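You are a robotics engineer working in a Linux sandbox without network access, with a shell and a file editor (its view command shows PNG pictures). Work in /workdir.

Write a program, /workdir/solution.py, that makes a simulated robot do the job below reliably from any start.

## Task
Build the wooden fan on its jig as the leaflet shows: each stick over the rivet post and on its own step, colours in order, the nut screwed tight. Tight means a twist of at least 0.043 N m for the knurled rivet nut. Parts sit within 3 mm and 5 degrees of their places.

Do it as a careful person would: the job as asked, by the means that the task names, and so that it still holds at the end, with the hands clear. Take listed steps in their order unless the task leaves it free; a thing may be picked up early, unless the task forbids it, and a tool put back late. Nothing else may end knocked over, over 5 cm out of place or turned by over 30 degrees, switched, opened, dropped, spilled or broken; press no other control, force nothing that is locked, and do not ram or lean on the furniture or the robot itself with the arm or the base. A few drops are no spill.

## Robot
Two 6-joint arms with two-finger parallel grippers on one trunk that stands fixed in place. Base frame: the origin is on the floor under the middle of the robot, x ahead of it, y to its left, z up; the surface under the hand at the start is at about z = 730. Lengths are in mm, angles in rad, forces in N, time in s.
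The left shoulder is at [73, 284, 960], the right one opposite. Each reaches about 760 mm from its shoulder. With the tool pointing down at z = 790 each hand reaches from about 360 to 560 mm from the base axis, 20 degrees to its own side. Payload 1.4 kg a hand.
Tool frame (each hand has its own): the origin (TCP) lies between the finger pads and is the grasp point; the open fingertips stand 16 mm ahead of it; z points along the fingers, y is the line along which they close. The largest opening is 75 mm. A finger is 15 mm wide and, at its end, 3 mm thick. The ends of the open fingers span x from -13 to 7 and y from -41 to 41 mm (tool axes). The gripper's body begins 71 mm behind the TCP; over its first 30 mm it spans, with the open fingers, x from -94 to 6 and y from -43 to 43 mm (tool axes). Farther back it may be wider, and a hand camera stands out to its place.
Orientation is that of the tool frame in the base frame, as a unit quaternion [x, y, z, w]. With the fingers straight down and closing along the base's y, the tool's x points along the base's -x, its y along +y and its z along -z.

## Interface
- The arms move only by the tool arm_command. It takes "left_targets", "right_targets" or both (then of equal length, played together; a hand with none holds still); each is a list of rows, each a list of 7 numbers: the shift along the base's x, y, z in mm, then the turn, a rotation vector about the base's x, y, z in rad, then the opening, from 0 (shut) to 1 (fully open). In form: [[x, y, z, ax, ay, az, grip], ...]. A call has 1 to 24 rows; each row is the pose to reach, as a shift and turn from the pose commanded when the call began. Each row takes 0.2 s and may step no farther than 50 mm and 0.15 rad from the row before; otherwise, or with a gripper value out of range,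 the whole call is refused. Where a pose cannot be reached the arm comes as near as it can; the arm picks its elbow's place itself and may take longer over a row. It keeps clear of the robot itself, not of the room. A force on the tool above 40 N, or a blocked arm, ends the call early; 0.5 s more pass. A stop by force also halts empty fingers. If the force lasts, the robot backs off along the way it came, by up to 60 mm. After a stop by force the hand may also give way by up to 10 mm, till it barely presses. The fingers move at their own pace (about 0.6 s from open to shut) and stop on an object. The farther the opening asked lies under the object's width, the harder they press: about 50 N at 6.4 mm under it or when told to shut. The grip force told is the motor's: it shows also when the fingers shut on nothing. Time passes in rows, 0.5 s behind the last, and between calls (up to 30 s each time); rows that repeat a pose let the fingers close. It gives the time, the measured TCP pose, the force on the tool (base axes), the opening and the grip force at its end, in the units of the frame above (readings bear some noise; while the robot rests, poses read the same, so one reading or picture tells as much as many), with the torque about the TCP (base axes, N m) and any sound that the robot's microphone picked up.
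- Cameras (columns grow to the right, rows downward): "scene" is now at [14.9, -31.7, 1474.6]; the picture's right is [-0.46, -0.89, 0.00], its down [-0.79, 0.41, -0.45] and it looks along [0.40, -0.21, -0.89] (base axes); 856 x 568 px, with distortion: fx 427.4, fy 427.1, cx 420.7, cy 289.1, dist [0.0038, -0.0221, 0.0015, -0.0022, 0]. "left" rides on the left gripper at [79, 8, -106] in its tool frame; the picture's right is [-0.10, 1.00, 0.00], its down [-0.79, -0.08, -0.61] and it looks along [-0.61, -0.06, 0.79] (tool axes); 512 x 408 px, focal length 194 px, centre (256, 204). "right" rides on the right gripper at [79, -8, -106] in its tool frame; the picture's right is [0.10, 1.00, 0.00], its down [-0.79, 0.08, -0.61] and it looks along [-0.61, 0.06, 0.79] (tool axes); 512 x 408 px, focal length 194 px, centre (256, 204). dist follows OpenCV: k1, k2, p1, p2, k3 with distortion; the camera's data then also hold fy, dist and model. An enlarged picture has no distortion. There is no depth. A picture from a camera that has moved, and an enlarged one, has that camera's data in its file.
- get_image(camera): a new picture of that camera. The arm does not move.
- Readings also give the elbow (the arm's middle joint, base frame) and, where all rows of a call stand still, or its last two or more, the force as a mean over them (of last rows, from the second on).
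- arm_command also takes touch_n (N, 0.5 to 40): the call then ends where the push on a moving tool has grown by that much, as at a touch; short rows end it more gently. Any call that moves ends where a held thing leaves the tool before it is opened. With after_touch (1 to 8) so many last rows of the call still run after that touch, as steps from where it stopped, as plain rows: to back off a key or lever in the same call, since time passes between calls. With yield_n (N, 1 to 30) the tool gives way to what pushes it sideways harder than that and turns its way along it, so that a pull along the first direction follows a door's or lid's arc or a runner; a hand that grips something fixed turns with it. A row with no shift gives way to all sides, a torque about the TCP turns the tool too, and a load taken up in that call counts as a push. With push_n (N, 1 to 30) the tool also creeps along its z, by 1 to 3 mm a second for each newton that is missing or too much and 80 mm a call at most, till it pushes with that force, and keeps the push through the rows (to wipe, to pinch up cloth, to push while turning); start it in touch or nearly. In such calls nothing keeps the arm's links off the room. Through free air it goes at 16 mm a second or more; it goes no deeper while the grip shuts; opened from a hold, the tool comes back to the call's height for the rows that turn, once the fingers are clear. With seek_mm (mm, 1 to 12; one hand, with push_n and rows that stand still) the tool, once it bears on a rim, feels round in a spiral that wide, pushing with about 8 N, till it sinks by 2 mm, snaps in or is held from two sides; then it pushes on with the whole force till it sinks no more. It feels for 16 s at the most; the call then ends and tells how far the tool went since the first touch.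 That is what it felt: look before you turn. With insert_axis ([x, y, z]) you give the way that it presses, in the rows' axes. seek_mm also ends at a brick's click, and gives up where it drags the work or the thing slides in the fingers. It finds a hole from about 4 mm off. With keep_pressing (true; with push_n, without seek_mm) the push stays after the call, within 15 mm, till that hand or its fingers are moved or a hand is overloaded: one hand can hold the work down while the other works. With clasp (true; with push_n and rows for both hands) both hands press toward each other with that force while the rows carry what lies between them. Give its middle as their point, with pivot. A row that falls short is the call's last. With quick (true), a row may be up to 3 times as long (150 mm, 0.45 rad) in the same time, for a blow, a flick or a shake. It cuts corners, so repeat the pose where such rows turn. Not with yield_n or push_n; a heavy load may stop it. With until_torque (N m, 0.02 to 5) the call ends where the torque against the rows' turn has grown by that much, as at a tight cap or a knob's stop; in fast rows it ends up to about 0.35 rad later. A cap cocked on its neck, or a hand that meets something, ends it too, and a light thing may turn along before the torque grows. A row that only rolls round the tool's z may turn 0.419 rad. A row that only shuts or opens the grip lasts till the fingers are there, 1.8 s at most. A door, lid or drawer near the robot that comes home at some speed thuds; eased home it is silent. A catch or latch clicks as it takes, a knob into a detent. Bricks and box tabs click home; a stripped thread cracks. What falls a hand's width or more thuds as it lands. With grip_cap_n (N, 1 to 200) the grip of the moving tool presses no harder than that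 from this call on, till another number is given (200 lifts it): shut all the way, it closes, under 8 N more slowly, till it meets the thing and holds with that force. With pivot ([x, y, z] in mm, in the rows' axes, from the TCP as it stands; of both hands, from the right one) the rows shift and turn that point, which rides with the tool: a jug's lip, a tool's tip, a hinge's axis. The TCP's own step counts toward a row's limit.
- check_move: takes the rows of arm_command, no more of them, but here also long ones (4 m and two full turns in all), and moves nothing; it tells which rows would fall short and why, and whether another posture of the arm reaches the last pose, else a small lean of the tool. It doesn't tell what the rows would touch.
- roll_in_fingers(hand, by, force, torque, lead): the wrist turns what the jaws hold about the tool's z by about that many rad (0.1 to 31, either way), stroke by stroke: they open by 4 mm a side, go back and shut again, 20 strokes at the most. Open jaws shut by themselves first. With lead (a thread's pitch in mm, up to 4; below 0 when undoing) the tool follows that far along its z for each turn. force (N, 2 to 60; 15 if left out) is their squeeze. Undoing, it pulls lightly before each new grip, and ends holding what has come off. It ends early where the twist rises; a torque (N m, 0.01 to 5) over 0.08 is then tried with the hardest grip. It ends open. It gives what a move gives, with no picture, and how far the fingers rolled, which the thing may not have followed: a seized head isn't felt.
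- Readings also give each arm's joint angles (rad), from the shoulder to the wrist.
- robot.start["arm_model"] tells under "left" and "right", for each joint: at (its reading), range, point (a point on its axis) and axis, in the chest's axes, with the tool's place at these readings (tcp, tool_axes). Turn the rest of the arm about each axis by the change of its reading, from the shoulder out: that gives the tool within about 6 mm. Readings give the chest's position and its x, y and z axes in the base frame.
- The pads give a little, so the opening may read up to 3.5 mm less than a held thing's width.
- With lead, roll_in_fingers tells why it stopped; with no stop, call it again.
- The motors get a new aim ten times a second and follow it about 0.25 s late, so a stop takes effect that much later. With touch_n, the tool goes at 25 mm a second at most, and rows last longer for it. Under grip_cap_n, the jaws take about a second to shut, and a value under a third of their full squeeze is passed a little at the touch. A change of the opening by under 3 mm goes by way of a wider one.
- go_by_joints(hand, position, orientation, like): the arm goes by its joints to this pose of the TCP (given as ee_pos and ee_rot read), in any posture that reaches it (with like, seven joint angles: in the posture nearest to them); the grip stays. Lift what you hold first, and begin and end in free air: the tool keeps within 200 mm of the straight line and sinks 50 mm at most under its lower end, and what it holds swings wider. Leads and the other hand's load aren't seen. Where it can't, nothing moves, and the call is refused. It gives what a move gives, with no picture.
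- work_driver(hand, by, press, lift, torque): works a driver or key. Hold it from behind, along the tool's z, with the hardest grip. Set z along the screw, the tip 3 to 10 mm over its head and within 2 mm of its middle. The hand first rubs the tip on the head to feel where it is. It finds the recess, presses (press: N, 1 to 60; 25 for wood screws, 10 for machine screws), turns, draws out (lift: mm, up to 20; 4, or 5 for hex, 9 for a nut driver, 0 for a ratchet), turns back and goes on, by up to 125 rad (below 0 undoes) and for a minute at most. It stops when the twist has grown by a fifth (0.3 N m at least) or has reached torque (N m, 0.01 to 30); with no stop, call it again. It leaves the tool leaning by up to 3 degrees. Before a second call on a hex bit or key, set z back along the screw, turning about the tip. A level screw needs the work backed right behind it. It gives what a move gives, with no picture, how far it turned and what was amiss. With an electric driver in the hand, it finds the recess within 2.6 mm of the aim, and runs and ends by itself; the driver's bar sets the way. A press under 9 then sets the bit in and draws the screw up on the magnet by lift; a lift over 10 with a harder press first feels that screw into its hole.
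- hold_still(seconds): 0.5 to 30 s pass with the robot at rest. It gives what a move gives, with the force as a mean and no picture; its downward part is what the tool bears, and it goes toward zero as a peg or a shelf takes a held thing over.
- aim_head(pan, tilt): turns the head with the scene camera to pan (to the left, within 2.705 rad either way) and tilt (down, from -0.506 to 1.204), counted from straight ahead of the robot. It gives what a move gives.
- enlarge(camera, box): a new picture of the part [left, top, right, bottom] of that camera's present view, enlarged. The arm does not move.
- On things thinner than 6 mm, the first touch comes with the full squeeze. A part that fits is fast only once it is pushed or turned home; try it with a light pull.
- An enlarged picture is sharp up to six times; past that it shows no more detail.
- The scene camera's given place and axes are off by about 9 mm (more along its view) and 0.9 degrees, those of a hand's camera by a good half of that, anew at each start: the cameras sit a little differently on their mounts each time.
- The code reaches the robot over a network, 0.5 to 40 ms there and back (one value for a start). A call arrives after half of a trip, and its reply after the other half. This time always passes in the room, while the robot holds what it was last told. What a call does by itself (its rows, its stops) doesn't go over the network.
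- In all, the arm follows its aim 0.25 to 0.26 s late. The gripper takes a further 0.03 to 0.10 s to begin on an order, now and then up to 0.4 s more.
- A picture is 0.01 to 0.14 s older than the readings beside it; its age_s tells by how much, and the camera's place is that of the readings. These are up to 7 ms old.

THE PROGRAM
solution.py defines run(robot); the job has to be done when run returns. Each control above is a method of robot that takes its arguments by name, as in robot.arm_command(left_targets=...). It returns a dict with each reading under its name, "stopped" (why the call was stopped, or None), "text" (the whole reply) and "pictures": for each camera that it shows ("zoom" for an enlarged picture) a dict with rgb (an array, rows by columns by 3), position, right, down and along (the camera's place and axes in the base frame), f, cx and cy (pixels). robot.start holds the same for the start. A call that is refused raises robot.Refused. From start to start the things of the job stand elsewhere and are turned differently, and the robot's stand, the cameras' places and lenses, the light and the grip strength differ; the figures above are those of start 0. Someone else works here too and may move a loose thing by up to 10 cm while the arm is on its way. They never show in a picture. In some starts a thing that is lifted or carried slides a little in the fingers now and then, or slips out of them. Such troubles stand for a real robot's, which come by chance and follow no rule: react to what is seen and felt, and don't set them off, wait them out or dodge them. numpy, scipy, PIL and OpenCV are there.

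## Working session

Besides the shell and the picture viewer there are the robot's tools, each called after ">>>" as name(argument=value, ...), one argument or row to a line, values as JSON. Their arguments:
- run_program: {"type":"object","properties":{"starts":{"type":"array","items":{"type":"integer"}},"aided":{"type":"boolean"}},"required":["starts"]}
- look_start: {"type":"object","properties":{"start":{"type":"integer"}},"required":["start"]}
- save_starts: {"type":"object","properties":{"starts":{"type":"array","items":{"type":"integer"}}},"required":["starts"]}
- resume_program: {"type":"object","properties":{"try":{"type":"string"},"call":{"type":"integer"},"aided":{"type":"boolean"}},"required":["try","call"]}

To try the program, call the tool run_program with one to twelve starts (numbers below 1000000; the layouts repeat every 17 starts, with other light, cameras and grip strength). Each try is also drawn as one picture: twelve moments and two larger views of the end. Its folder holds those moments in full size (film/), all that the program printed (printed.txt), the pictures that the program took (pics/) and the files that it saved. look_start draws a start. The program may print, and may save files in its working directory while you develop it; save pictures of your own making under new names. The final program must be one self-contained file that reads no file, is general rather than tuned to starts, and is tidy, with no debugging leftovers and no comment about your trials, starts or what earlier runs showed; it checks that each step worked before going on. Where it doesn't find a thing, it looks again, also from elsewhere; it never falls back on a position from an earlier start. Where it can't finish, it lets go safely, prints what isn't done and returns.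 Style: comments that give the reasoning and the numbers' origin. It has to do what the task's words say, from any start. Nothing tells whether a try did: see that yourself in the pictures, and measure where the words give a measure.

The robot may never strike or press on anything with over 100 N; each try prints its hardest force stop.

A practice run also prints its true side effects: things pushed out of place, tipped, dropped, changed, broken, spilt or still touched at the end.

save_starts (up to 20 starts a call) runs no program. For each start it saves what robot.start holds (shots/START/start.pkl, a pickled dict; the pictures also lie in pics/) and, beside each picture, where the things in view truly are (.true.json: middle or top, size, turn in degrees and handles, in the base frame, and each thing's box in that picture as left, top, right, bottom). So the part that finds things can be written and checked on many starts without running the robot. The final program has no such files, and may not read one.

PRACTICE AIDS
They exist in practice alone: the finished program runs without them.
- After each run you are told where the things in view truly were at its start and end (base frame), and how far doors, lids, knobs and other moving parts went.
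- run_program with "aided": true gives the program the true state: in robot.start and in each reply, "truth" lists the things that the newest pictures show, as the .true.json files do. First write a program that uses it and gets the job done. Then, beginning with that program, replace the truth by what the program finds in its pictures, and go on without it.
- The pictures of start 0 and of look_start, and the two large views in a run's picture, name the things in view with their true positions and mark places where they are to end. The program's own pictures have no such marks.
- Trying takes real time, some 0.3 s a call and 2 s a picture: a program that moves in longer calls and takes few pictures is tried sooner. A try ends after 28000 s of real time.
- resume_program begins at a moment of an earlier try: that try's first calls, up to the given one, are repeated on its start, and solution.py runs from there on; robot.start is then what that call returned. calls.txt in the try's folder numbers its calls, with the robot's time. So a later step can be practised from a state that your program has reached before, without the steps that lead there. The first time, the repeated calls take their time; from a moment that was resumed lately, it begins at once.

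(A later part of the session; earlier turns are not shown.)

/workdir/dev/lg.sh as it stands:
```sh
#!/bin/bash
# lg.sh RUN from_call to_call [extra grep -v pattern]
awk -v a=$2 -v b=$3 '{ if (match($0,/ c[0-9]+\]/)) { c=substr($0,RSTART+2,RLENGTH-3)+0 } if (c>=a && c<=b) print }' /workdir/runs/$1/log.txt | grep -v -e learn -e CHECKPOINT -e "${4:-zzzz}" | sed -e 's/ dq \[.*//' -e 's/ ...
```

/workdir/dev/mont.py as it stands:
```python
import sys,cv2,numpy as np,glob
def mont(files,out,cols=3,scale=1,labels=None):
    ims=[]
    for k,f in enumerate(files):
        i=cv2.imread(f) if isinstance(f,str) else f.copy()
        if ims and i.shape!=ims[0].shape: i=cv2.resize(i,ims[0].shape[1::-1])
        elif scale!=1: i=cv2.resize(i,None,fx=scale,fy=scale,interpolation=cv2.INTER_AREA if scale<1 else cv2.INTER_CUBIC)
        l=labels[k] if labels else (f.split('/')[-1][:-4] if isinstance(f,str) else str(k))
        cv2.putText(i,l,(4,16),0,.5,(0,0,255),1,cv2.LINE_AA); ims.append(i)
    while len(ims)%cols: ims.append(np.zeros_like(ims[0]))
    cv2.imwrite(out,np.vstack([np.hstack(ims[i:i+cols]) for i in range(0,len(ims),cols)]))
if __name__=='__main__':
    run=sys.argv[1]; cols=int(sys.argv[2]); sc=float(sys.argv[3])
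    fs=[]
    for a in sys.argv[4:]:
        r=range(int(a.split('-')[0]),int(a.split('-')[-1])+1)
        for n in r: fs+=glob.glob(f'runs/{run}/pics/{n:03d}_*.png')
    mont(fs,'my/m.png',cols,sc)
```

>>> run_program(
  starts=[187,188,190,191,192,193,194,196,197,199,200,202],
  aided=true,
)

```text
start 187: the program ran to its end; ended at 558 s after 443 calls; force stops 0; side effects: none; picture: runs/035_start187/film.png
truly, at the start (base frame, mm): fan jig middle [395.0, -225.0, 755.0], turned -90.0 degrees; rivet post middle [223.0, -230.0, 756.0], turned 2.0 degrees; pearl washer middle [255.0, 130.0, 750.0], turned -90.0 degrees; pearl washer middle [272.0, -588.0, 750.0], turned -86.0 degrees; fan guard stick middle [443.0, -520.0, 750.0], turned -86.0 degrees; red fan stick middle [347.0, 74.0, 749.0], turned -90.0 degrees; orange fan stick middle [317.0, -530.0, 749.0], turned -86.0 degrees; yellow fan stick middle [473.0, 74.0, 749.0], turned -90.0 degrees; green fan stick middle [527.0, -514.0, 749.0], turned -86.0 degrees; blue fan stick middle [389.0, 74.0, 749.0], turned -90.0 degrees; blue fan stick middle [359.0, -526.0, 749.0], turned -86.0 degrees; green fan stick middle [515.0, 74.0, 749.0], turned -90.0 degrees; yellow fan stick middle [485.0, -517.0, 749.0], turned -86.0 degrees; orange fan stick middle [305.0, 74.0, 749.0], turned -90.0 degrees; red fan stick middle [401.0, -523.0, 749.0], turned -86.0 degrees; fan guard stick middle [431.0, 74.0, 750.0], turned -90.0 degrees
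truly, at the end (base frame, mm): fan jig middle [395.0, -225.0, 755.0], turned -90.0 degrees; rivet post middle [214.0, -528.0, 756.0], turned -92.0 degrees; pearl washer middle [255.0, 130.0, 750.0], turned -90.0 degrees; fan guard stick middle [443.0, -520.0, 750.0], turned -86.0 degrees; red fan stick middle [347.0, 74.0, 749.0], turned -90.0 degrees; orange fan stick middle [318.0, -530.0, 749.0], turned -86.0 degrees; yellow fan stick middle [473.0, 74.0, 749.0], turned -90.0 degrees; green fan stick middle [533.0, -284.0, 731.0], turned 88.0 degrees; blue fan stick middle [389.0, 74.0, 749.0], turned -90.0 degrees; blue fan stick middle [359.0, -526.0, 749.0], turned -86.0 degrees; green fan stick middle [515.0, 74.0, 749.0], turned -90.0 degrees; yellow fan stick middle [485.0, -517.0, 749.0], turned -86.0 degrees; orange fan stick middle [253.0, -155.0, 731.0], turned 88.0 degrees; red fan stick middle [389.0, -389.0, 767.0], turned -61.0 degrees; fan guard stick middle [431.0, 74.0, 750.0], turned -90.0 degrees; knurled rivet nut middle [207.0, -411.0, 737.0], turned 161.0 degrees
Setback: dev drop.
Setback: dev drop.
Setback: dev drop.
Setback: the fingers do not get down to the red.
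Setback: the red is not where it was.
Setback: dev drop.
Setback: dev drop.
['post ok 76', 'washer ok 53', 'red FAIL 116', 'orange ok 65', 'green ok 51', 'yellow ...']
dev stop

start 188: the program ran to its end; ended at 425 s after 527 calls; force stops 0; side effects: none; picture: runs/035_start188/film.png
truly, at the start (base frame, mm): fan jig middle [395.0, -75.0, 755.0], turned -90.0 degrees; rivet post middle [288.0, 415.0, 756.0], turned 174.0 degrees; pearl washer middle [255.0, 280.0, 750.0], turned -90.0 degrees; pearl washer middle [255.0, -415.0, 750.0], turned -99.0 degrees; fan guard stick middle [437.0, -388.0, 750.0], turned -99.0 degrees; red fan stick middle [347.0, 224.0, 749.0], turned -90.0 degrees; orange fan stick middle [313.0, -369.0, 749.0], turned -99.0 degrees; yellow fan stick middle [473.0, 224.0, 749.0], turned -90.0 degrees; green fan stick middle [520.0, -400.0, 749.0], turned -99.0 degrees; blue fan stick middle [389.0, 224.0, 749.0], turned -90.0 degrees; blue fan stick middle [354.0, -375.0, 749.0], turned -99.0 degrees; green fan stick middle [515.0, 224.0, 749.0], turned -90.0 degrees; yellow fan stick middle [479.0, -394.0, 749.0], turned -99.0 degrees; orange fan stick middle [305.0, 224.0, 749.0], turned -90.0 degrees; red fan stick middle [396.0, -382.0, 749.0], turned -99.0 degrees; fan guard stick middle [431.0, 224.0, 750.0], turned -90.0 degrees
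truly, at the end (base frame, mm): fan jig middle [395.0, -75.0, 755.0], turned -90.0 degrees; rivet post middle [317.0, -75.0, 760.0], turned -90.0 degrees; pearl washer middle [255.0, -415.0, 750.0], turned -99.0 degrees; fan guard stick middle [257.0, -40.0, 732.0], turned 90.0 degrees; red fan stick middle [347.0, 225.0, 749.0], turned -90.0 degrees; orange fan stick middle [313.0, -369.0, 749.0], turned -99.0 degrees; yellow fan stick middle [394.0, 366.0, 731.0], turned 1.0 degrees; green fan stick middle [520.0, -400.0, 749.0], turned -99.0 degrees; blue fan stick middle [389.0, 225.0, 749.0], turned -90.0 degrees; blue fan stick middle [354.0, -375.0, 749.0], turned -99.0 degrees; green fan stick middle [515.0, 225.0, 749.0], turned -90.0 degrees; yellow fan stick middle [479.0, -394.0, 749.0], turned -99.0 degrees; orange fan stick middle [305.0, 225.0, 749.0], turned -90.0 degrees; red fan stick middle [396.0, -382.0, 749.0], turned -99.0 degrees; fan guard stick middle [431.0, 225.0, 750.0], turned -90.0 degrees; knurled rivet nut middle [183.0, -468.0, 737.0], turned 141.0 degrees
Setback: dev drop.
Setback: dev drop.
Setback: dev drop.
Setback: the washer is not where it was.
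Setback: not found: washer.
['yellow ok 46', 'guard ok 43', 'washer ...']
dev stop

start 190: the program ran to its end; ended at 549 s after 431 calls; force stops 0; side effects: none; picture: runs/035_start190/film.png
truly, at the start (base frame, mm): fan jig middle [335.0, 89.0, 755.0], turned -179.0 degrees; rivet post middle [419.0, 545.0, 756.0], turned 45.0 degrees; pearl washer middle [255.0, 430.0, 750.0], turned -90.0 degrees; pearl washer middle [273.0, -261.0, 750.0], turned -84.0 degrees; fan guard stick middle [442.0, -188.0, 750.0], turned -84.0 degrees; red fan stick middle [347.0, 374.0, 749.0], turned -90.0 degrees; orange fan stick middle [317.0, -201.0, 749.0], turned -84.0 degrees; yellow fan stick middle [473.0, 374.0, 749.0], turned -90.0 degrees; green fan stick middle [526.0, -179.0, 749.0], turned -84.0 degrees; blue fan stick middle [389.0, 374.0, 749.0], turned -90.0 degrees; blue fan stick middle [359.0, -197.0, 749.0], turned -84.0 degrees; green fan stick middle [515.0, 374.0, 749.0], turned -90.0 degrees; yellow fan stick middle [484.0, -183.0, 749.0], turned -84.0 degrees; orange fan stick middle [305.0, 374.0, 749.0], turned -90.0 degrees; red fan stick middle [400.0, -192.0, 749.0], turned -84.0 degrees; fan guard stick middle [431.0, 374.0, 750.0], turned -90.0 degrees
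truly, at the end (base frame, mm): fan jig middle [335.0, 89.0, 755.0], turned -179.0 degrees; rivet post middle [333.0, 167.0, 760.0], turned 1.0 degrees; pearl washer middle [342.0, 239.0, 732.0], turned -120.0 degrees; pearl washer middle [273.0, -261.0, 750.0], turned -84.0 degrees; fan guard stick middle [442.0, -188.0, 750.0], turned -84.0 degrees; red fan stick middle [338.0, 307.0, 747.0], turned -112.0 degrees; orange fan stick middle [317.0, -201.0, 749.0], turned -84.0 degrees; yellow fan stick middle [347.0, 507.0, 731.0], turned 0.0 degrees; green fan stick middle [526.0, -179.0, 749.0], turned -84.0 degrees; blue fan stick middle [389.0, 374.0, 749.0], turned -90.0 degrees; blue fan stick middle [465.0, 231.0, 731.0], turned -10.0 degrees; green fan stick middle [397.0, 98.0, 752.0], turned -78.0 degrees; yellow fan stick middle [484.0, -183.0, 749.0], turned -84.0 degrees; orange fan stick middle [568.0, 165.0, 731.0], turned -109.0 degrees; red fan stick middle [401.0, -193.0, 749.0], turned -86.0 degrees; fan guard stick middle [319.0, -59.0, 732.0], turned 0.0 degrees
Setback: dev drop.
Setback: dev drop.
Setback: dev drop.
Setback: dev drop.
Setback: dev drop.
Setback: dev drop.
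Setback: dev drop.
['blue ok 57', 'guard ok 42', 'orange ok 50', 'washer ok 42', 'yellow ok 42', 'red ok 45', 'green ok 45']

start 191: the program ran to its end; ended at 390 s after 265 calls; force stops 0; side effects: none; picture: runs/035_start191/film.png
truly, at the start (base frame, mm): fan jig middle [335.0, -138.0, 755.0], turned -94.0 degrees; rivet post middle [231.0, 201.0, 756.0], turned 54.0 degrees; pearl washer middle [296.0, 228.0, 750.0], turned -88.0 degrees; pearl washer middle [307.0, -492.0, 750.0], turned -90.0 degrees; fan guard stick middle [483.0, -437.0, 750.0], turned -90.0 degrees; red fan stick middle [390.0, 175.0, 749.0], turned -88.0 degrees; orange fan stick middle [357.0, -438.0, 749.0], turned -90.0 degrees; yellow fan stick middle [516.0, 179.0, 749.0], turned -88.0 degrees; green fan stick middle [567.0, -437.0, 749.0], turned -90.0 degrees; blue fan stick middle [432.0, 177.0, 749.0], turned -88.0 degrees; blue fan stick middle [399.0, -437.0, 749.0], turned -90.0 degrees; green fan stick middle [558.0, 180.0, 749.0], turned -88.0 degrees; yellow fan stick middle [525.0, -437.0, 749.0], turned -90.0 degrees; orange fan stick middle [348.0, 174.0, 749.0], turned -88.0 degrees; red fan stick middle [441.0, -437.0, 749.0], turned -90.0 degrees; fan guard stick middle [474.0, 178.0, 750.0], turned -88.0 degrees
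truly, at the end (base frame, mm): fan jig middle [335.0, -138.0, 755.0], turned -94.0 degrees; rivet post middle [257.0, -132.0, 760.0], turned 84.0 degrees; pearl washer middle [296.0, 228.0, 750.0], turned -88.0 degrees; pearl washer middle [307.0, -492.0, 750.0], turned -90.0 degrees; fan guard stick middle [483.0, -437.0, 750.0], turned -90.0 degrees; red fan stick middle [390.0, 175.0, 749.0], turned -88.0 degrees; orange fan stick middle [357.0, -438.0, 749.0], turned -90.0 degrees; yellow fan stick middle [516.0, 179.0, 749.0], turned -88.0 degrees; green fan stick middle [567.0, -437.0, 749.0], turned -90.0 degrees; blue fan stick middle [432.0, 177.0, 749.0], turned -88.0 degrees; blue fan stick middle [399.0, -437.0, 749.0], turned -90.0 degrees; green fan stick middle [558.0, 180.0, 749.0], turned -88.0 degrees; yellow fan stick middle [525.0, -437.0, 749.0], turned -90.0 degrees; orange fan stick middle [348.0, 174.0, 749.0], turned -88.0 degrees; red fan stick middle [441.0, -437.0, 749.0], turned -90.0 degrees; fan guard stick middle [474.0, 178.0, 750.0], turned -88.0 degrees
tight True 265

start 192: the program ran to its end; ended at 460 s after 598 calls; force stops 0; side effects: none; picture: runs/035_start192/film.png
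truly, at the start (base frame, mm): fan jig middle [520.0, 16.0, 755.0], turned -98.0 degrees; rivet post middle [320.0, 139.0, 756.0], turned 142.0 degrees; pearl washer middle [339.0, 381.0, 750.0], turned -88.0 degrees; pearl washer middle [341.0, -348.0, 750.0], turned -92.0 degrees; fan guard stick middle [519.0, -301.0, 750.0], turned -92.0 degrees; red fan stick middle [432.0, 328.0, 749.0], turned -88.0 degrees; orange fan stick middle [393.0, -296.0, 749.0], turned -92.0 degrees; yellow fan stick middle [558.0, 331.0, 749.0], turned -88.0 degrees; green fan stick middle [603.0, -305.0, 749.0], turned -92.0 degrees; blue fan stick middle [474.0, 329.0, 749.0], turned -88.0 degrees; blue fan stick middle [435.0, -298.0, 749.0], turned -92.0 degrees; green fan stick middle [600.0, 332.0, 749.0], turned -88.0 degrees; yellow fan stick middle [561.0, -303.0, 749.0], turned -92.0 degrees; orange fan stick middle [390.0, 327.0, 749.0], turned -88.0 degrees; red fan stick middle [477.0, -299.0, 749.0], turned -92.0 degrees; fan guard stick middle [516.0, 330.0, 750.0], turned -88.0 degrees
truly, at the end (base frame, mm): fan jig middle [520.0, 16.0, 755.0], turned -98.0 degrees; rivet post middle [443.0, 27.0, 760.0], turned 172.0 degrees; pearl washer middle [363.0, 185.0, 732.0], turned -54.0 degrees; pearl washer middle [341.0, -348.0, 750.0], turned -92.0 degrees; fan guard stick middle [519.0, -301.0, 750.0], turned -92.0 degrees; red fan stick middle [440.0, 329.0, 749.0], turned -97.0 degrees; orange fan stick middle [393.0, -296.0, 749.0], turned -92.0 degrees; yellow fan stick middle [606.0, 122.0, 743.0], turned -37.0 degrees; green fan stick middle [603.0, -305.0, 749.0], turned -92.0 degrees; blue fan stick middle [474.0, 329.0, 749.0], turned -88.0 degrees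; blue fan stick middle [435.0, -298.0, 749.0], turned -92.0 degrees; green fan stick middle [317.0, -14.0, 731.0], turned -81.0 degrees; yellow fan stick middle [561.0, -303.0, 749.0], turned -92.0 degrees; orange fan stick middle [342.0, 83.0, 731.0], turned -60.0 degrees; red fan stick middle [477.0, -299.0, 749.0], turned -92.0 degrees; fan guard stick middle [512.0, 226.0, 739.0], turned 1.0 degrees
Setback: dev drop.
Setback: dev drop.
Setback: dev drop.
Setback: dev drop.
Setback: dev drop.
Setback: not found: guard.
['orange ok 42', 'green ok 67', 'washer ok 43', 'yellow ok 60', 'guard ...']
dev stop

start 193: the program ran to its end; ended at 518 s after 439 calls; force stops 0; side effects: none; picture: runs/035_start193/film.png
truly, at the start (base frame, mm): fan jig middle [450.0, 37.0, 755.0], turned -5.0 degrees; rivet post middle [325.0, 468.0, 756.0], turned -91.0 degrees; pearl washer middle [355.0, 380.0, 750.0], turned -90.0 degrees; pearl washer middle [336.0, -348.0, 750.0], turned -93.0 degrees; fan guard stick middle [514.0, -303.0, 750.0], turned -93.0 degrees; red fan stick middle [447.0, 324.0, 749.0], turned -90.0 degrees; orange fan stick middle [388.0, -297.0, 749.0], turned -93.0 degrees; yellow fan stick middle [573.0, 324.0, 749.0], turned -90.0 degrees; green fan stick middle [598.0, -307.0, 749.0], turned -93.0 degrees; blue fan stick middle [489.0, 324.0, 749.0], turned -90.0 degrees; blue fan stick middle [430.0, -299.0, 749.0], turned -93.0 degrees; green fan stick middle [615.0, 324.0, 749.0], turned -90.0 degrees; yellow fan stick middle [556.0, -305.0, 749.0], turned -93.0 degrees; orange fan stick middle [405.0, 324.0, 749.0], turned -90.0 degrees; red fan stick middle [472.0, -301.0, 749.0], turned -93.0 degrees;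 fan guard stick middle [531.0, 324.0, 750.0], turned -90.0 degrees
truly, at the end (base frame, mm): fan jig middle [450.0, 37.0, 755.0], turned -5.0 degrees; rivet post middle [441.0, -40.0, 761.0], turned 175.0 degrees; pearl washer middle [355.0, 380.0, 750.0], turned -90.0 degrees; pearl washer middle [336.0, -348.0, 750.0], turned -93.0 degrees; fan guard stick middle [391.0, -54.0, 744.0], turned 121.0 degrees; red fan stick middle [291.0, 359.0, 731.0], turned 89.0 degrees; orange fan stick middle [578.0, -114.0, 731.0], turned -11.0 degrees; yellow fan stick middle [546.0, 209.0, 743.0], turned -34.0 degrees; green fan stick middle [466.0, -13.0, 743.0], turned 81.0 degrees; blue fan stick middle [491.0, 324.0, 749.0], turned -92.0 degrees; blue fan stick middle [367.0, -128.0, 731.0], turned 10.0 degrees; green fan stick middle [615.0, 324.0, 749.0], turned -90.0 degrees; yellow fan stick middle [556.0, -305.0, 749.0], turned -93.0 degrees; orange fan stick middle [405.0, 324.0, 749.0], turned -90.0 degrees; red fan stick middle [472.0, -301.0, 749.0], turned -93.0 degrees; fan guard stick middle [531.0, 324.0, 750.0], turned -90.0 degrees
Setback: dev drop.
Setback: dev drop.
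Setback: dev drop.
Setback: dev drop.
Setback: dev drop.
Setback: dev drop.
['blue ok 47', 'red ok 74', 'guard ok 75', 'green ok 59', 'orange ok 49', 'yellow ...']
dev stop

start 194: the program ran to its end; ended at 507 s after 438 calls; force stops 0; side effects: none; picture: runs/035_start194/film.png
truly, at the start (base frame, mm): fan jig middle [495.0, -25.0, 755.0], turned -90.0 degrees; rivet post middle [307.0, 129.0, 756.0], turned 171.0 degrees; pearl washer middle [359.0, 338.0, 750.0], turned -92.0 degrees; pearl washer middle [343.0, -406.0, 750.0], turned -95.0 degrees; fan guard stick middle [523.0, -368.0, 750.0], turned -95.0 degrees; red fan stick middle [448.0, 280.0, 749.0], turned -92.0 degrees; orange fan stick middle [397.0, -356.0, 749.0], turned -95.0 degrees; yellow fan stick middle [574.0, 275.0, 749.0], turned -92.0 degrees; green fan stick middle [607.0, -375.0, 749.0], turned -95.0 degrees; blue fan stick middle [490.0, 278.0, 749.0], turned -92.0 degrees; blue fan stick middle [439.0, -360.0, 749.0], turned -95.0 degrees; green fan stick middle [616.0, 273.0, 749.0], turned -92.0 degrees; yellow fan stick middle [565.0, -371.0, 749.0], turned -95.0 degrees; orange fan stick middle [407.0, 281.0, 749.0], turned -92.0 degrees; red fan stick middle [481.0, -364.0, 749.0], turned -95.0 degrees; fan guard stick middle [532.0, 276.0, 750.0], turned -92.0 degrees
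truly, at the end (base frame, mm): fan jig middle [495.0, -25.0, 755.0], turned -90.0 degrees; rivet post middle [298.0, -139.0, 756.0], turned -179.0 degrees; pearl washer middle [359.0, 338.0, 750.0], turned -92.0 degrees; pearl washer middle [371.0, -229.0, 732.0], turned -137.0 degrees; fan guard stick middle [523.0, -367.0, 750.0], turned -95.0 degrees; red fan stick middle [448.0, 280.0, 749.0], turned -92.0 degrees; orange fan stick middle [484.0, -183.0, 763.0], turned -67.0 degrees; yellow fan stick middle [574.0, 275.0, 749.0], turned -92.0 degrees; green fan stick middle [607.0, -375.0, 749.0], turned -95.0 degrees; blue fan stick middle [326.0, 34.0, 731.0], turned -70.0 degrees; blue fan stick middle [439.0, -356.0, 749.0], turned -100.0 degrees; green fan stick middle [616.0, 273.0, 749.0], turned -92.0 degrees; yellow fan stick middle [565.0, -371.0, 749.0], turned -95.0 degrees; orange fan stick middle [407.0, 281.0, 749.0], turned -92.0 degrees; red fan stick middle [495.0, -226.0, 731.0], turned -2.0 degrees; fan guard stick middle [328.0, -89.0, 732.0], turned -70.0 degrees
Setback: dev drop.
Setback: dev drop.
Setback: dev drop.
Setback: dev drop.
Setback: dev drop.
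Setback: dev drop.
Setback: the fingers do not get down to the orange.
Setback: the orange is not where it was.
['post ok 75', 'blue ok 46', 'washer ok 54', 'red ok 45', 'guard ok 46', 'orange ...']
dev stop

start 196: the program ran to its end; ended at 499 s after 587 calls; force stops 0; side effects: none; picture: runs/035_start196/film.png
truly, at the start (base frame, mm): fan jig middle [495.0, -25.0, 755.0], turned -90.0 degrees; rivet post middle [487.0, 392.0, 756.0], turned 155.0 degrees; pearl washer middle [355.0, 330.0, 750.0], turned -90.0 degrees; pearl washer middle [339.0, -396.0, 750.0], turned -89.0 degrees; fan guard stick middle [514.0, -339.0, 750.0], turned -89.0 degrees; red fan stick middle [447.0, 274.0, 749.0], turned -90.0 degrees; orange fan stick middle [388.0, -341.0, 749.0], turned -89.0 degrees; yellow fan stick middle [573.0, 274.0, 749.0], turned -90.0 degrees; green fan stick middle [598.0, -338.0, 749.0], turned -89.0 degrees; blue fan stick middle [489.0, 274.0, 749.0], turned -90.0 degrees; blue fan stick middle [430.0, -340.0, 749.0], turned -89.0 degrees; green fan stick middle [615.0, 274.0, 749.0], turned -90.0 degrees; yellow fan stick middle [556.0, -339.0, 749.0], turned -89.0 degrees; orange fan stick middle [405.0, 274.0, 749.0], turned -90.0 degrees; red fan stick middle [472.0, -340.0, 749.0], turned -89.0 degrees; fan guard stick middle [531.0, 274.0, 750.0], turned -90.0 degrees
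truly, at the end (base frame, mm): fan jig middle [495.0, -25.0, 755.0], turned -90.0 degrees; rivet post middle [417.0, -25.0, 760.0], turned -90.0 degrees; pearl washer middle [355.0, 330.0, 750.0], turned -90.0 degrees; pearl washer middle [306.0, -106.0, 732.0], turned -94.0 degrees; fan guard stick middle [514.0, -339.0, 750.0], turned -89.0 degrees; red fan stick middle [463.0, 227.0, 751.0], turned -53.0 degrees; orange fan stick middle [388.0, -341.0, 749.0], turned -89.0 degrees; yellow fan stick middle [573.0, 274.0, 749.0], turned -90.0 degrees; green fan stick middle [598.0, -338.0, 749.0], turned -89.0 degrees; blue fan stick middle [487.0, 278.0, 749.0], turned -94.0 degrees; blue fan stick middle [430.0, -340.0, 749.0], turned -89.0 degrees; green fan stick middle [615.0, 274.0, 749.0], turned -90.0 degrees; yellow fan stick middle [544.0, -338.0, 749.0], turned -90.0 degrees; orange fan stick middle [491.0, 194.0, 753.0], turned -23.0 degrees; red fan stick middle [472.0, -340.0, 749.0], turned -89.0 degrees; fan guard stick middle [309.0, 37.0, 732.0], turned -78.0 degrees
Setback: dev drop.
Setback: dev drop.
Setback: dev drop.
Setback: dev drop.
Setback: dev drop.
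Setback: not found: red.
['guard ok 50', 'yellow ok 48', 'orange ok 50', 'washer ok 52', 'red ...']
dev stop

start 197: the program ran to its end; ended at 504 s after 434 calls; force stops 0; side effects: none; picture: runs/035_start197/film.png
truly, at the start (base frame, mm): fan jig middle [495.0, -125.0, 755.0], turned -90.0 degrees; rivet post middle [484.0, 293.0, 756.0], turned 81.0 degrees; pearl washer middle [355.0, 230.0, 750.0], turned -90.0 degrees; pearl washer middle [338.0, -490.0, 750.0], turned -95.0 degrees; fan guard stick middle [518.0, -450.0, 750.0], turned -95.0 degrees; red fan stick middle [447.0, 174.0, 749.0], turned -90.0 degrees; orange fan stick middle [393.0, -440.0, 749.0], turned -95.0 degrees; yellow fan stick middle [573.0, 174.0, 749.0], turned -90.0 degrees; green fan stick middle [602.0, -457.0, 749.0], turned -95.0 degrees; blue fan stick middle [489.0, 174.0, 749.0], turned -90.0 degrees; blue fan stick middle [434.0, -443.0, 749.0], turned -95.0 degrees; green fan stick middle [615.0, 174.0, 749.0], turned -90.0 degrees; yellow fan stick middle [560.0, -453.0, 749.0], turned -95.0 degrees; orange fan stick middle [405.0, 174.0, 749.0], turned -90.0 degrees; red fan stick middle [476.0, -447.0, 749.0], turned -95.0 degrees; fan guard stick middle [531.0, 174.0, 750.0], turned -90.0 degrees
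truly, at the end (base frame, mm): 
Setback: dev drop.
Setback: dev drop.
Setback: dev drop.
Setback: dev drop.
Setback: dev drop.
Setback: the fingers do not get down to the red.
['blue ok 51', 'yellow ok 50', 'washer ok 45', 'guard ok 46', 'red ...']
dev stop

start 199: the program ran to its end; ended at 466 s after 466 calls; force stops 0; side effects: none; picture: runs/035_start199/film.png
truly, at the start (base frame, mm): fan jig middle [445.0, -125.0, 755.0], turned -90.0 degrees; rivet post middle [237.0, 197.0, 756.0], turned -128.0 degrees; pearl washer middle [305.0, 230.0, 750.0], turned -90.0 degrees; pearl washer middle [318.0, -502.0, 750.0], turned -83.0 degrees; fan guard stick middle [486.0, -428.0, 750.0], turned -83.0 degrees; red fan stick middle [397.0, 174.0, 749.0], turned -90.0 degrees; orange fan stick middle [361.0, -442.0, 749.0], turned -83.0 degrees; yellow fan stick middle [523.0, 174.0, 749.0], turned -90.0 degrees; green fan stick middle [570.0, -418.0, 749.0], turned -83.0 degrees; blue fan stick middle [439.0, 174.0, 749.0], turned -90.0 degrees; blue fan stick middle [403.0, -437.0, 749.0], turned -83.0 degrees; green fan stick middle [565.0, 174.0, 749.0], turned -90.0 degrees; yellow fan stick middle [528.0, -423.0, 749.0], turned -83.0 degrees; orange fan stick middle [355.0, 174.0, 749.0], turned -90.0 degrees; red fan stick middle [445.0, -432.0, 749.0], turned -83.0 degrees; fan guard stick middle [481.0, 174.0, 750.0], turned -90.0 degrees
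truly, at the end (base frame, mm): fan jig middle [445.0, -125.0, 755.0], turned -90.0 degrees; rivet post middle [368.0, -121.0, 764.0], turned -90.0 degrees; pearl washer middle [305.0, 230.0, 750.0], turned -90.0 degrees; pearl washer middle [318.0, -502.0, 750.0], turned -83.0 degrees; fan guard stick middle [486.0, -428.0, 750.0], turned -83.0 degrees; red fan stick middle [397.0, 174.0, 749.0], turned -90.0 degrees; orange fan stick middle [361.0, -442.0, 749.0], turned -83.0 degrees; yellow fan stick middle [523.0, 174.0, 749.0], turned -90.0 degrees; green fan stick middle [570.0, -418.0, 749.0], turned -83.0 degrees; blue fan stick middle [439.0, 174.0, 749.0], turned -90.0 degrees; blue fan stick middle [403.0, -437.0, 749.0], turned -83.0 degrees; green fan stick middle [565.0, 174.0, 749.0], turned -90.0 degrees; yellow fan stick middle [528.0, -423.0, 749.0], turned -83.0 degrees; orange fan stick middle [355.0, 174.0, 749.0], turned -90.0 degrees; red fan stick middle [445.0, -432.0, 749.0], turned -83.0 degrees; fan guard stick middle [481.0, 174.0, 750.0], turned -90.0 degrees
Setback: the post is not where it was.
Setback: the post is not where it was.
Setback: the post is not where it was.
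Setback: the post is not where it was.
Setback: the post is not where it was.
Setback: the post is not where it was.
Setback: the post is not where it was.
dev stop

start 200: the program ran to its end; ended at 420 s after 281 calls; force stops 0; side effects: none; picture: runs/035_start200/film.png
truly, at the start (base frame, mm): fan jig middle [498.0, -145.0, 755.0], turned -91.0 degrees; rivet post middle [370.0, 308.0, 756.0], turned -106.0 degrees; pearl washer middle [305.0, 230.0, 750.0], turned -90.0 degrees; pearl washer middle [306.0, -497.0, 750.0], turned -94.0 degrees; fan guard stick middle [485.0, -454.0, 750.0], turned -94.0 degrees; red fan stick middle [397.0, 174.0, 749.0], turned -90.0 degrees; orange fan stick middle [359.0, -446.0, 749.0], turned -94.0 degrees; yellow fan stick middle [523.0, 174.0, 749.0], turned -90.0 degrees; green fan stick middle [569.0, -460.0, 749.0], turned -94.0 degrees; blue fan stick middle [439.0, 174.0, 749.0], turned -90.0 degrees; blue fan stick middle [401.0, -448.0, 749.0], turned -94.0 degrees; green fan stick middle [565.0, 174.0, 749.0], turned -90.0 degrees; yellow fan stick middle [527.0, -457.0, 749.0], turned -94.0 degrees; orange fan stick middle [355.0, 174.0, 749.0], turned -90.0 degrees; red fan stick middle [443.0, -451.0, 749.0], turned -94.0 degrees; fan guard stick middle [481.0, 174.0, 750.0], turned -90.0 degrees
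truly, at the end (base frame, mm): fan jig middle [498.0, -145.0, 755.0], turned -91.0 degrees; rivet post middle [420.0, -144.0, 760.0], turned 177.0 degrees; pearl washer middle [305.0, 230.0, 750.0], turned -90.0 degrees; pearl washer middle [306.0, -497.0, 750.0], turned -94.0 degrees; fan guard stick middle [485.0, -454.0, 750.0], turned -94.0 degrees; red fan stick middle [397.0, 174.0, 749.0], turned -90.0 degrees; orange fan stick middle [359.0, -446.0, 749.0], turned -94.0 degrees; yellow fan stick middle [523.0, 174.0, 749.0], turned -90.0 degrees; green fan stick middle [569.0, -460.0, 749.0], turned -94.0 degrees; blue fan stick middle [439.0, 174.0, 749.0], turned -90.0 degrees; blue fan stick middle [401.0, -448.0, 749.0], turned -94.0 degrees; green fan stick middle [565.0, 174.0, 749.0], turned -90.0 degrees; yellow fan stick middle [527.0, -457.0, 749.0], turned -94.0 degrees; orange fan stick middle [355.0, 174.0, 749.0], turned -90.0 degrees; red fan stick middle [443.0, -451.0, 749.0], turned -94.0 degrees; fan guard stick middle [481.0, 174.0, 750.0], turned -90.0 degrees
tight True 281

start 202: the program ran to its end; ended at 558 s after 437 calls; force stops 0; side effects: none; picture: runs/035_start202/film.png
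truly, at the start (base frame, mm): fan jig middle [445.0, -275.0, 755.0], turned -90.0 degrees; rivet post middle [250.0, -203.0, 756.0], turned 127.0 degrees; pearl washer middle [291.0, 88.0, 750.0], turned -93.0 degrees; pearl washer middle [320.0, -665.0, 750.0], turned -85.0 degrees; fan guard stick middle [490.0, -594.0, 750.0], turned -85.0 degrees; red fan stick middle [380.0, 29.0, 749.0], turned -93.0 degrees; orange fan stick middle [364.0, -606.0, 749.0], turned -85.0 degrees; yellow fan stick middle [506.0, 23.0, 749.0], turned -93.0 degrees; green fan stick middle [573.0, -586.0, 749.0], turned -85.0 degrees; blue fan stick middle [422.0, 27.0, 749.0], turned -93.0 degrees; blue fan stick middle [406.0, -602.0, 749.0], turned -85.0 degrees; green fan stick middle [548.0, 21.0, 749.0], turned -93.0 degrees; yellow fan stick middle [532.0, -590.0, 749.0], turned -85.0 degrees; orange fan stick middle [338.0, 31.0, 749.0], turned -93.0 degrees; red fan stick middle [448.0, -598.0, 749.0], turned -85.0 degrees; fan guard stick middle [464.0, 25.0, 750.0], turned -93.0 degrees
truly, at the end (base frame, mm): fan jig middle [445.0, -275.0, 755.0], turned -90.0 degrees; rivet post middle [367.0, -275.0, 760.0], turned 90.0 degrees; pearl washer middle [300.0, -187.0, 732.0], turned -54.0 degrees; pearl washer middle [320.0, -665.0, 750.0], turned -85.0 degrees; fan guard stick middle [490.0, -594.0, 750.0], turned -85.0 degrees; red fan stick middle [414.0, -198.0, 748.0], turned 51.0 degrees; orange fan stick middle [431.0, -372.0, 767.0], turned -52.0 degrees; yellow fan stick middle [506.0, 23.0, 749.0], turned -93.0 degrees; green fan stick middle [291.0, -320.0, 731.0], turned -80.0 degrees; blue fan stick middle [422.0, 27.0, 749.0], turned -93.0 degrees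; blue fan stick middle [236.0, -590.0, 731.0], turned -90.0 degrees; green fan stick middle [548.0, 21.0, 749.0], turned -92.0 degrees; yellow fan stick middle [526.0, -573.0, 749.0], turned -85.0 degrees; orange fan stick middle [338.0, 30.0, 749.0], turned -93.0 degrees; red fan stick middle [448.0, -598.0, 749.0], turned -85.0 degrees; fan guard stick middle [234.0, -380.0, 732.0], turned -90.0 degrees
Setback: dev drop.
Setback: dev drop.
Setback: dev drop.
Setback: dev drop.
Setback: dev drop.
Setback: dev drop.
Setback: dev drop.
['washer ok 41', 'blue ok 57', 'green ok 47', 'guard ok 65', 'orange ok 45', 'red ok 62', 'yellow ...']
dev stop
```

```bash
cd /workdir; dev/lg.sh 035_start199 60 200 "fit[0-9]* \(jig\|STICK\)" | cut -c1-150 | head -130
```

```text
[c64] SEARCHED left [306.76 132.68 969.82] missing ['green'] [('washer', [311, -501, 752], 0), ('nut', [298, -79, 740], 1), ('post', [243, 199, 731], 
[c67] truth []
[c79] SEARCHED right [ 270.65 -281.64 956.12] missing ['green'] [('washer', [312, -501, 752], 0), ('nut', [299, -79, 740], 1), ('post', [243, 199, 731
[c81] truth []
[c93] SEARCHED right [250.27 -60.65 938.07] missing ['green'] [('washer', [312, -501, 752], 0), ('nut', [298, -79, 740], 1), ('post', [243, 199, 731],
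[c96] truth []
[c108] SEARCHED left [272.68 280.31 957.9 ] missing ['green'] [('washer', [311, -501, 752], 1), ('nut', [297, -79, 740], 2), ('post', [241, 199, 731],
[c110] truth []
[c122] SEARCHED left [247.21 61.81 937.77] missing ['green'] [('washer', [311, -501, 752], 1), ('nut', [297, -79, 740], 2), ('post', [241, 199, 731], 
[c125] truth []
[c137] SEARCHED right [ 264.58 -417.72 959.84] missing ['green'] [('washer', [313, -501, 752], 1), ('nut', [298, -79, 740], 2), ('post', [241, 199, 73
[c139] truth []
[c151] SEARCHED right [ 394.48 -209.7 924.01] missing [] [('washer', [312, -501, 752], 1), ('nut', [297, -79, 740], 2), ('post', [240, 199, 731], 50),
[c151] PLAN 16 4.7 post [240.36 198.75 730.82] left [ 2.09 7.82 -29.95] [-0. -0. -8.] 90 True
[c152] pick left post 
[c154] fit108 POST q=0.79 n=219 r=20 [-1.77 -0.02 -6.68 0.28 -0.04 0.7 ]
[c154] fit109 POST q=0.83 n=219 r=20 [-2.68 -0.9 -7.1 -0.58 -0.85 0.3 ]
[c154] fit110 POST q=0.84 n=219 r=20 [-1.31 0.07 -8.57 0.2 0.26 0.91]
[c154] fit111 POST q=0.83 n=219 r=20 [-1.27 0.07 -8.69 0.2 0.28 0.92]
[c154] fit112 POST q=0.85 n=219 r=20 [-4.52 -0.95 -1.87 -0.38 0.93 -1.53]
[c155] settle miss(read) [-1.59 1.04 -2.29 0.13 0.56 0.23]
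[c156] fit113 POST q=0.95 n=225 r=8 [-1.78 1.07 1.54 0.23 0.3 1.12]
[c157] settle miss(read) [-2.48 1.24 -1.6 0.21 0.63 0.11]
[c158] fit114 POST q=0.94 n=225 r=5 [-0.43 0.11 0.11 0.05 0.07 0.42]
[c159] settle miss(read) [-1.16 0.23 -0.71 0.23 0.15 -0.31]
[c160] fit115 POST q=0.96 n=225 r=5 [ 0.32 -0.28 -0.1 0.01 -0.06 0.27]
[c161] fingers 0 -> 4.2 57.4
[c162] arrive left 
[c165] fit117 POST q=0.63 n=164 r=3 [ 1.9 1.28 -2.15 -0.31 -3.84 -0.65]
[c165] fit118 POST q=0.92 n=186 r=12 [-1.89 -4.28 -3.54 0.18 -3.18 -0.58]
[c165] fit119 POST q=0.83 n=178 r=12 [ 0.39 0.12 -6. 6.08 -2.59 -0.25]
[c165] fit120 POST q=0.82 n=163 r=12 [ 1.66 1.36 -5.14 4.69 -5.59 -0.43]
[c165] fit121 POST q=0.70 n=168 r=12 [ 2.64 2.13 -4.82 -1.44 -5.03 -0.72]
[c165] fit122 POST q=0.68 n=166 r=12 [ 4.35 4.86 -5.66 1.12 -6.65 -0.79]
[c165] fit123 POST q=0.67 n=163 r=12 [ 6.05 7.6 -6.83 3.48 -8.19 -0.83]
[c165] fit124 POST q=0.65 n=159 r=12 [ 7.63 10.15 -7.98 4.02 -8.7 -0.86]
[c165] fit125 POST q=0.80 n=146 r=12 [ 4.17 6.1 -4.24 -0.38 -4.01 -0.34]
[c165] fit126 POST q=0.81 n=158 r=12 [ 5.25 6.07 -2.12 4.8 -4.47 -0.35]
[c165] fit127 POST q=0.82 n=158 r=12 [ 5.55 6.54 0.19 3.68 -1.76 1.53]
[c165] in hand [-10.08 -0.85 48.81 9.53 -23.59 -29.73] 4.2
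[c165] engage left 
[c166] settle miss(read) [ 0.61 1.54 -0.37 0.07 -0.29 0.01]
[c167] MISS [-0.36 0.51 0.62 0. -0.11 -0.3 ]
[c168] sink miss(read) [ 0.68 -0.3 6.87 -0.28 -0.24 -0.09] F [-0.3, 0.3, 3.6]
[c169] MISS [ 1.07 -0.15 -3.11 -0.27 -0.21 -0.03]
[c170] fit130 other q=0.78 n=172 r=3 [-0.55 -0.48 0.21 -0.3 0.5 0.63]
[c170] in hand [ -9.36 -0.63 48.93 9.26 -23.13 -30.42] 4.2
[c170] MISS [ 0.52 -0.64 -2.9 -0.56 0.29 0.6 ]
[c170] arrive left 
[c173] fit132 POST q=0.76 n=225 r=3 [-0.64 -0.99 0.95 -1.45 0.38 1.38]
[c173] in hand [ -8.61 -0.79 48.44 9.85 -22. -31.02] 4.2
[c174] settle miss(read) [-1.18 0.39 -2.27 0.49 0.38 -0.16]
[c175] MISS [-1.33 1.15 -2.24 0.4 0.3 -0.23]
[c176] settle miss(read) [-0.28 -0.32 0.93 0.19 -0.2 -0.03]
[c177] MISS [-0.01 -0.19 0.79 0.22 -0.15 0.04]
[c178] sink miss(read) [ 0.37 -0.64 7.76 0.03 0.03 0.2 ] F [-1.3, 1.7, 4.2]
[c179] MISS [ 0.68 -0.24 -1.99 0.01 -0.02 0.14]
[c180] fit136 other q=0.78 n=162 r=3 [ 0.23 0.23 -0.29 -0.52 -0.1 -0.13]
[c180] in hand [ -9.01 -0.88 48.58 10.06 -21.53 -30.82] 4.2
[c180] MISS [ 0.91 -0.02 -2.27 -0.5 -0.11 0.01]
[c180] arrive left 
[c183] fit138 POST q=0.79 n=186 r=3 [ 0.19 0.79 0.39 0.5 1. -0.23]
[c183] in hand [ -9.16 -0.5 47.8 8.7 -22.21 -31.03] 4.2
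[c184] settle miss(read) [ 0.54 0.07 0.79 0.05 -0.12 0.11]
[c185] MISS [ 0.94 0.51 1.08 -0.04 -0.18 -0.04]
[c186] settle miss(read) [ 0.1 -0.36 0.99 -0.1 0.17 -0.09]
[c187] MISS [-0.16 -0.46 1.17 -0.14 0.2 -0.1 ]
[c188] sink miss(read) [ 0.72 -0.73 8.04 -0.4 0.21 -0.02] F [-0.9, 1.2, 3.7]
[c189] MISS [ 1.54 -0.79 -1.68 -0.4 0.26 0.03]
[c190] fit142 other q=0.87 n=150 r=3 [ 0.05 0.18 -0.64 0.04 0.02 -0.6 ]
[c190] in hand [ -9.59 -0.48 48.31 8.55 -22.28 -30.44] 4.2
[c190] MISS [ 1.59 -0.61 -2.32 -0.36 0.28 -0.57]
[c190] arrive left 
[c193] fit144 POST q=0.85 n=186 r=3 [-0.02 0.03 0.07 0.29 -0.31 -0.23]
[c193] in hand [ -9.14 -0.47 47.73 8.87 -22.59 -30.76] 4.2
[c194] settle miss(read) [ 0.54 0.05 0.86 0.1 -0.08 -0.03]
[c195] MISS [ 0.77 0.51 1.14 0.03 -0.11 -0.08]
[c196] sink miss(read) [ 0.88 -0. 8.07 -0.12 -0.07 -0.07] F [-0.7, 0.4, 3.6]
[c197] MISS [ 0.71 0.12 -1.7 -0.21 -0.11 -0.03]
[c198] fit147 other q=0.84 n=146 r=3 [ 0.01 0.08 -0.42 -0.39 0.31 0.51]
[c198] in hand [ -9.38 -0.45 48.09 8.78 -22.1 -31.29] 4.2
[c198] MISS [ 0.72 0.2 -2.12 -0.59 0.2 0.48]
[c198] arrive left 
```

```bash
cd /workdir; dev/lg.sh 035_start199 198 470 "fit[0-9]* \|settle\|MISS\|truth" | cut -c1-130 | head -90; python3 dev/v.py 035_start199 4 0.6 c156 c160 c165 c167 c170 c173 c180 c190 f118 f130 f142 f144
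```

```text
[c198] in hand [ -9.38 -0.45 48.09 8.78 -22.1 -31.29] 4.2
[c198] arrive left 
[c201] in hand [ -8.43 -0.84 47.84 10.09 -21.58 -30.69] 4.2
[c204] sink miss(read) [ 0.71 -0.32 5.34 -0.56 -0.06 0.09] F [-2.5, 1.7, 2.6]
[c206] in hand [ -6.69 -0.08 48.84 10.26 -21.59 -30.63] 4.2
[c206] let_go left jig
[c207] fingers 13.8 -> 14.2 0.1
[c210] post [2.27 0.32] 0.52 29
[c210] OFFSET post None -8.0
[c215] post [0.47 1.82] 0.22 36
[c215] OFFSET post None -8.0
[c219] post [-1.86 3.31] 0.71 35
[c219] OFFSET post [-1.86 3.31 0.01 -0.05 -0.02 0. ] -8.0
[c223] post [1.32 1.74] 0.22 36
[c223] OFFSET post None -8.0
[c223] TROUBLE the post is not where it was
[c223] withdraw
[c224] fingers 8.0 -> 8.0 0.0
[c226] CALL go_by_joints {'hand': 'right', 'position': [387.9, -148.3, 856.1], 'orientation': [0.373, 0.921, -0.048, 0.1], 'like':
[c226] look_round 
[c240] SEARCHED right [ 398.19 -211.53 925.95] missing ['post'] [('washer', [312, -501, 752], 1), ('nut', [298, -79, 740], 2), ('w
[c254] SEARCHED right [ 313.79 -130.03 975.33] missing [] [('washer', [313, -501, 752], 1), ('nut', [298, -79, 740], 2), ('washer'
[c254] PLAN 16 27.7 post [ 375.28 -119.4 735.71] right [ 0. -8. 0.] [ 304.63 -249.57 730. ] 90 False
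[c254] pick right post 
[c256] TROUBLE the post is not where it was
[c256] withdraw
[c257] fingers 22.0 -> 22.0 0.1
[c259] CALL go_by_joints {'hand': 'right', 'position': [392.9, -116.6, 861.0], 'orientation': [-0.13, 0.978, 0.095, -0.129], 'like
[c259] look_round 
[c273] SEARCHED right [ 310.93 -130.41 976.22] missing ['post'] [('washer', [314, -501, 752], 1), ('nut', [298, -79, 740], 2), ('w
[c287] SEARCHED right [ 298.76 -102.99 896.34] missing [] [('washer', [314, -501, 752], 1), ('nut', [298, -79, 740], 2), ('washer'
[c287] PLAN 16 32.0 post [ 375.61 -118.91 737.88] right [ 0. -8. 0.] [ 304.63 -249.57 730. ] 90 False
[c287] pick right post 
[c289] TROUBLE the post is not where it was
[c289] withdraw
[c290] fingers 22.0 -> 22.0 0.0
[c292] CALL go_by_joints {'hand': 'right', 'position': [395.5, -114.3, 859.6], 'orientation': [-0.146, 0.981, 0.104, -0.074], 'lik
[c292] look_round 
[c306] SEARCHED right [ 310.84 -130.73 976.21] missing ['post'] [('washer', [314, -501, 752], 1), ('nut', [298, -79, 740], 2), ('w
[c320] SEARCHED right [377.07 -23.63 916.45] missing ['post'] [('washer', [314, -501, 752], 1), ('nut', [298, -79, 740], 2), ('was
[c334] SEARCHED right [299.08 -96.13 900.64] missing [] [('washer', [314, -501, 752], 1), ('nut', [299, -79, 740], 2), ('washer', 
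[c334] PLAN 16 37.2 post [ 375.45 -119.93 739.11] right [ 0. -24. 0.] [ 304.63 -219.57 730. ] 90 False
[c334] pick right post 
[c336] TROUBLE the post is not where it was
[c336] withdraw
[c337] fingers 22.0 -> 22.0 0.0
[c339] CALL go_by_joints {'hand': 'right', 'position': [386.4, -122.4, 857.9], 'orientation': [-0.115, 0.986, 0.112, 0.051], 'like
[c339] look_round 
[c353] SEARCHED right [ 311.42 -129.6 976.13] missing [] [('washer', [314, -501, 752], 1), ('nut', [299, -79, 740], 2), ('washer',
[c353] PLAN 16 41.4 post [ 375.46 -119.34 737.32] right [ 0. -8. 0.] [ 307.75 -219.3 730. ] 100 False
[c353] pick right post 
[c355] TROUBLE the post is not where it was
[c355] withdraw
[c356] fingers 22.0 -> 22.0 0.1
[c358] CALL go_by_joints {'hand': 'right', 'position': [394.0, -117.8, 860.7], 'orientation': [-0.126, 0.977, 0.108, -0.131], 'lik
[c358] look_round 
[c372] SEARCHED right [ 310.82 -132.14 976.83] missing ['post'] [('washer', [314, -501, 752], 1), ('nut', [299, -79, 740], 2), ('w
[c386] SEARCHED right [ 396.09 -211.99 926.75] missing ['post'] [('washer', [314, -501, 752], 1), ('nut', [299, -79, 740], 2), ('w
[c400] SEARCHED right [ 301.75 -102.85 896.54] missing [] [('washer', [314, -501, 752], 1), ('nut', [299, -79, 740], 2), ('washer'
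[c400] PLAN 16 45.4 post [ 374.97 -119.34 740.13] right [0. 0. 0.] [ 292.75 -219.3 730. ] 100 False
[c400] pick right post 
[c402] TROUBLE the post is not where it was
[c402] withdraw
[c403] fingers 22.0 -> 22.0 0.0
[c405] CALL go_by_joints {'hand': 'right', 'position': [393.2, -116.2, 860.9], 'orientation': [-0.145, 0.972, 0.092, -0.159], 'lik
[c405] look_round 
[c419] SEARCHED right [ 309.98 -130.26 977.66] missing [] [('washer', [314, -501, 752], 1), ('nut', [299, -79, 740], 2), ('washer'
[c419] PLAN 16 51.3 post [ 375.77 -119.69 736.8 ] right [ 0. -24. 0.] [ 307.75 -219.3 730. ] 100 False
[c419] pick right post 
[c421] TROUBLE the post is not where it was
[c421] withdraw
[c422] fingers 22.0 -> 22.0 0.1
[c424] CALL go_by_joints {'hand': 'right', 'position': [393.6, -117.1, 858.5], 'orientation': [-0.125, 0.986, 0.11, 0.029], 'like'
[c424] look_round 
[c438] SEARCHED right [ 312.42 -129.9 975.5 ] missing ['post'] [('washer', [314, -501, 752], 1), ('nut', [299, -79, 740], 2), ('wa
[c452] SEARCHED right [ 395.78 -210.53 926.87] missing ['post'] [('washer', [314, -501, 752], 1), ('nut', [299, -79, 740], 2), ('w
[c466] SEARCHED right [ 301.25 -101.29 895.98] missing [] [('washer', [314, -501, 752], 1), ('nut', [299, -79, 740], 2), ('washer'
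```

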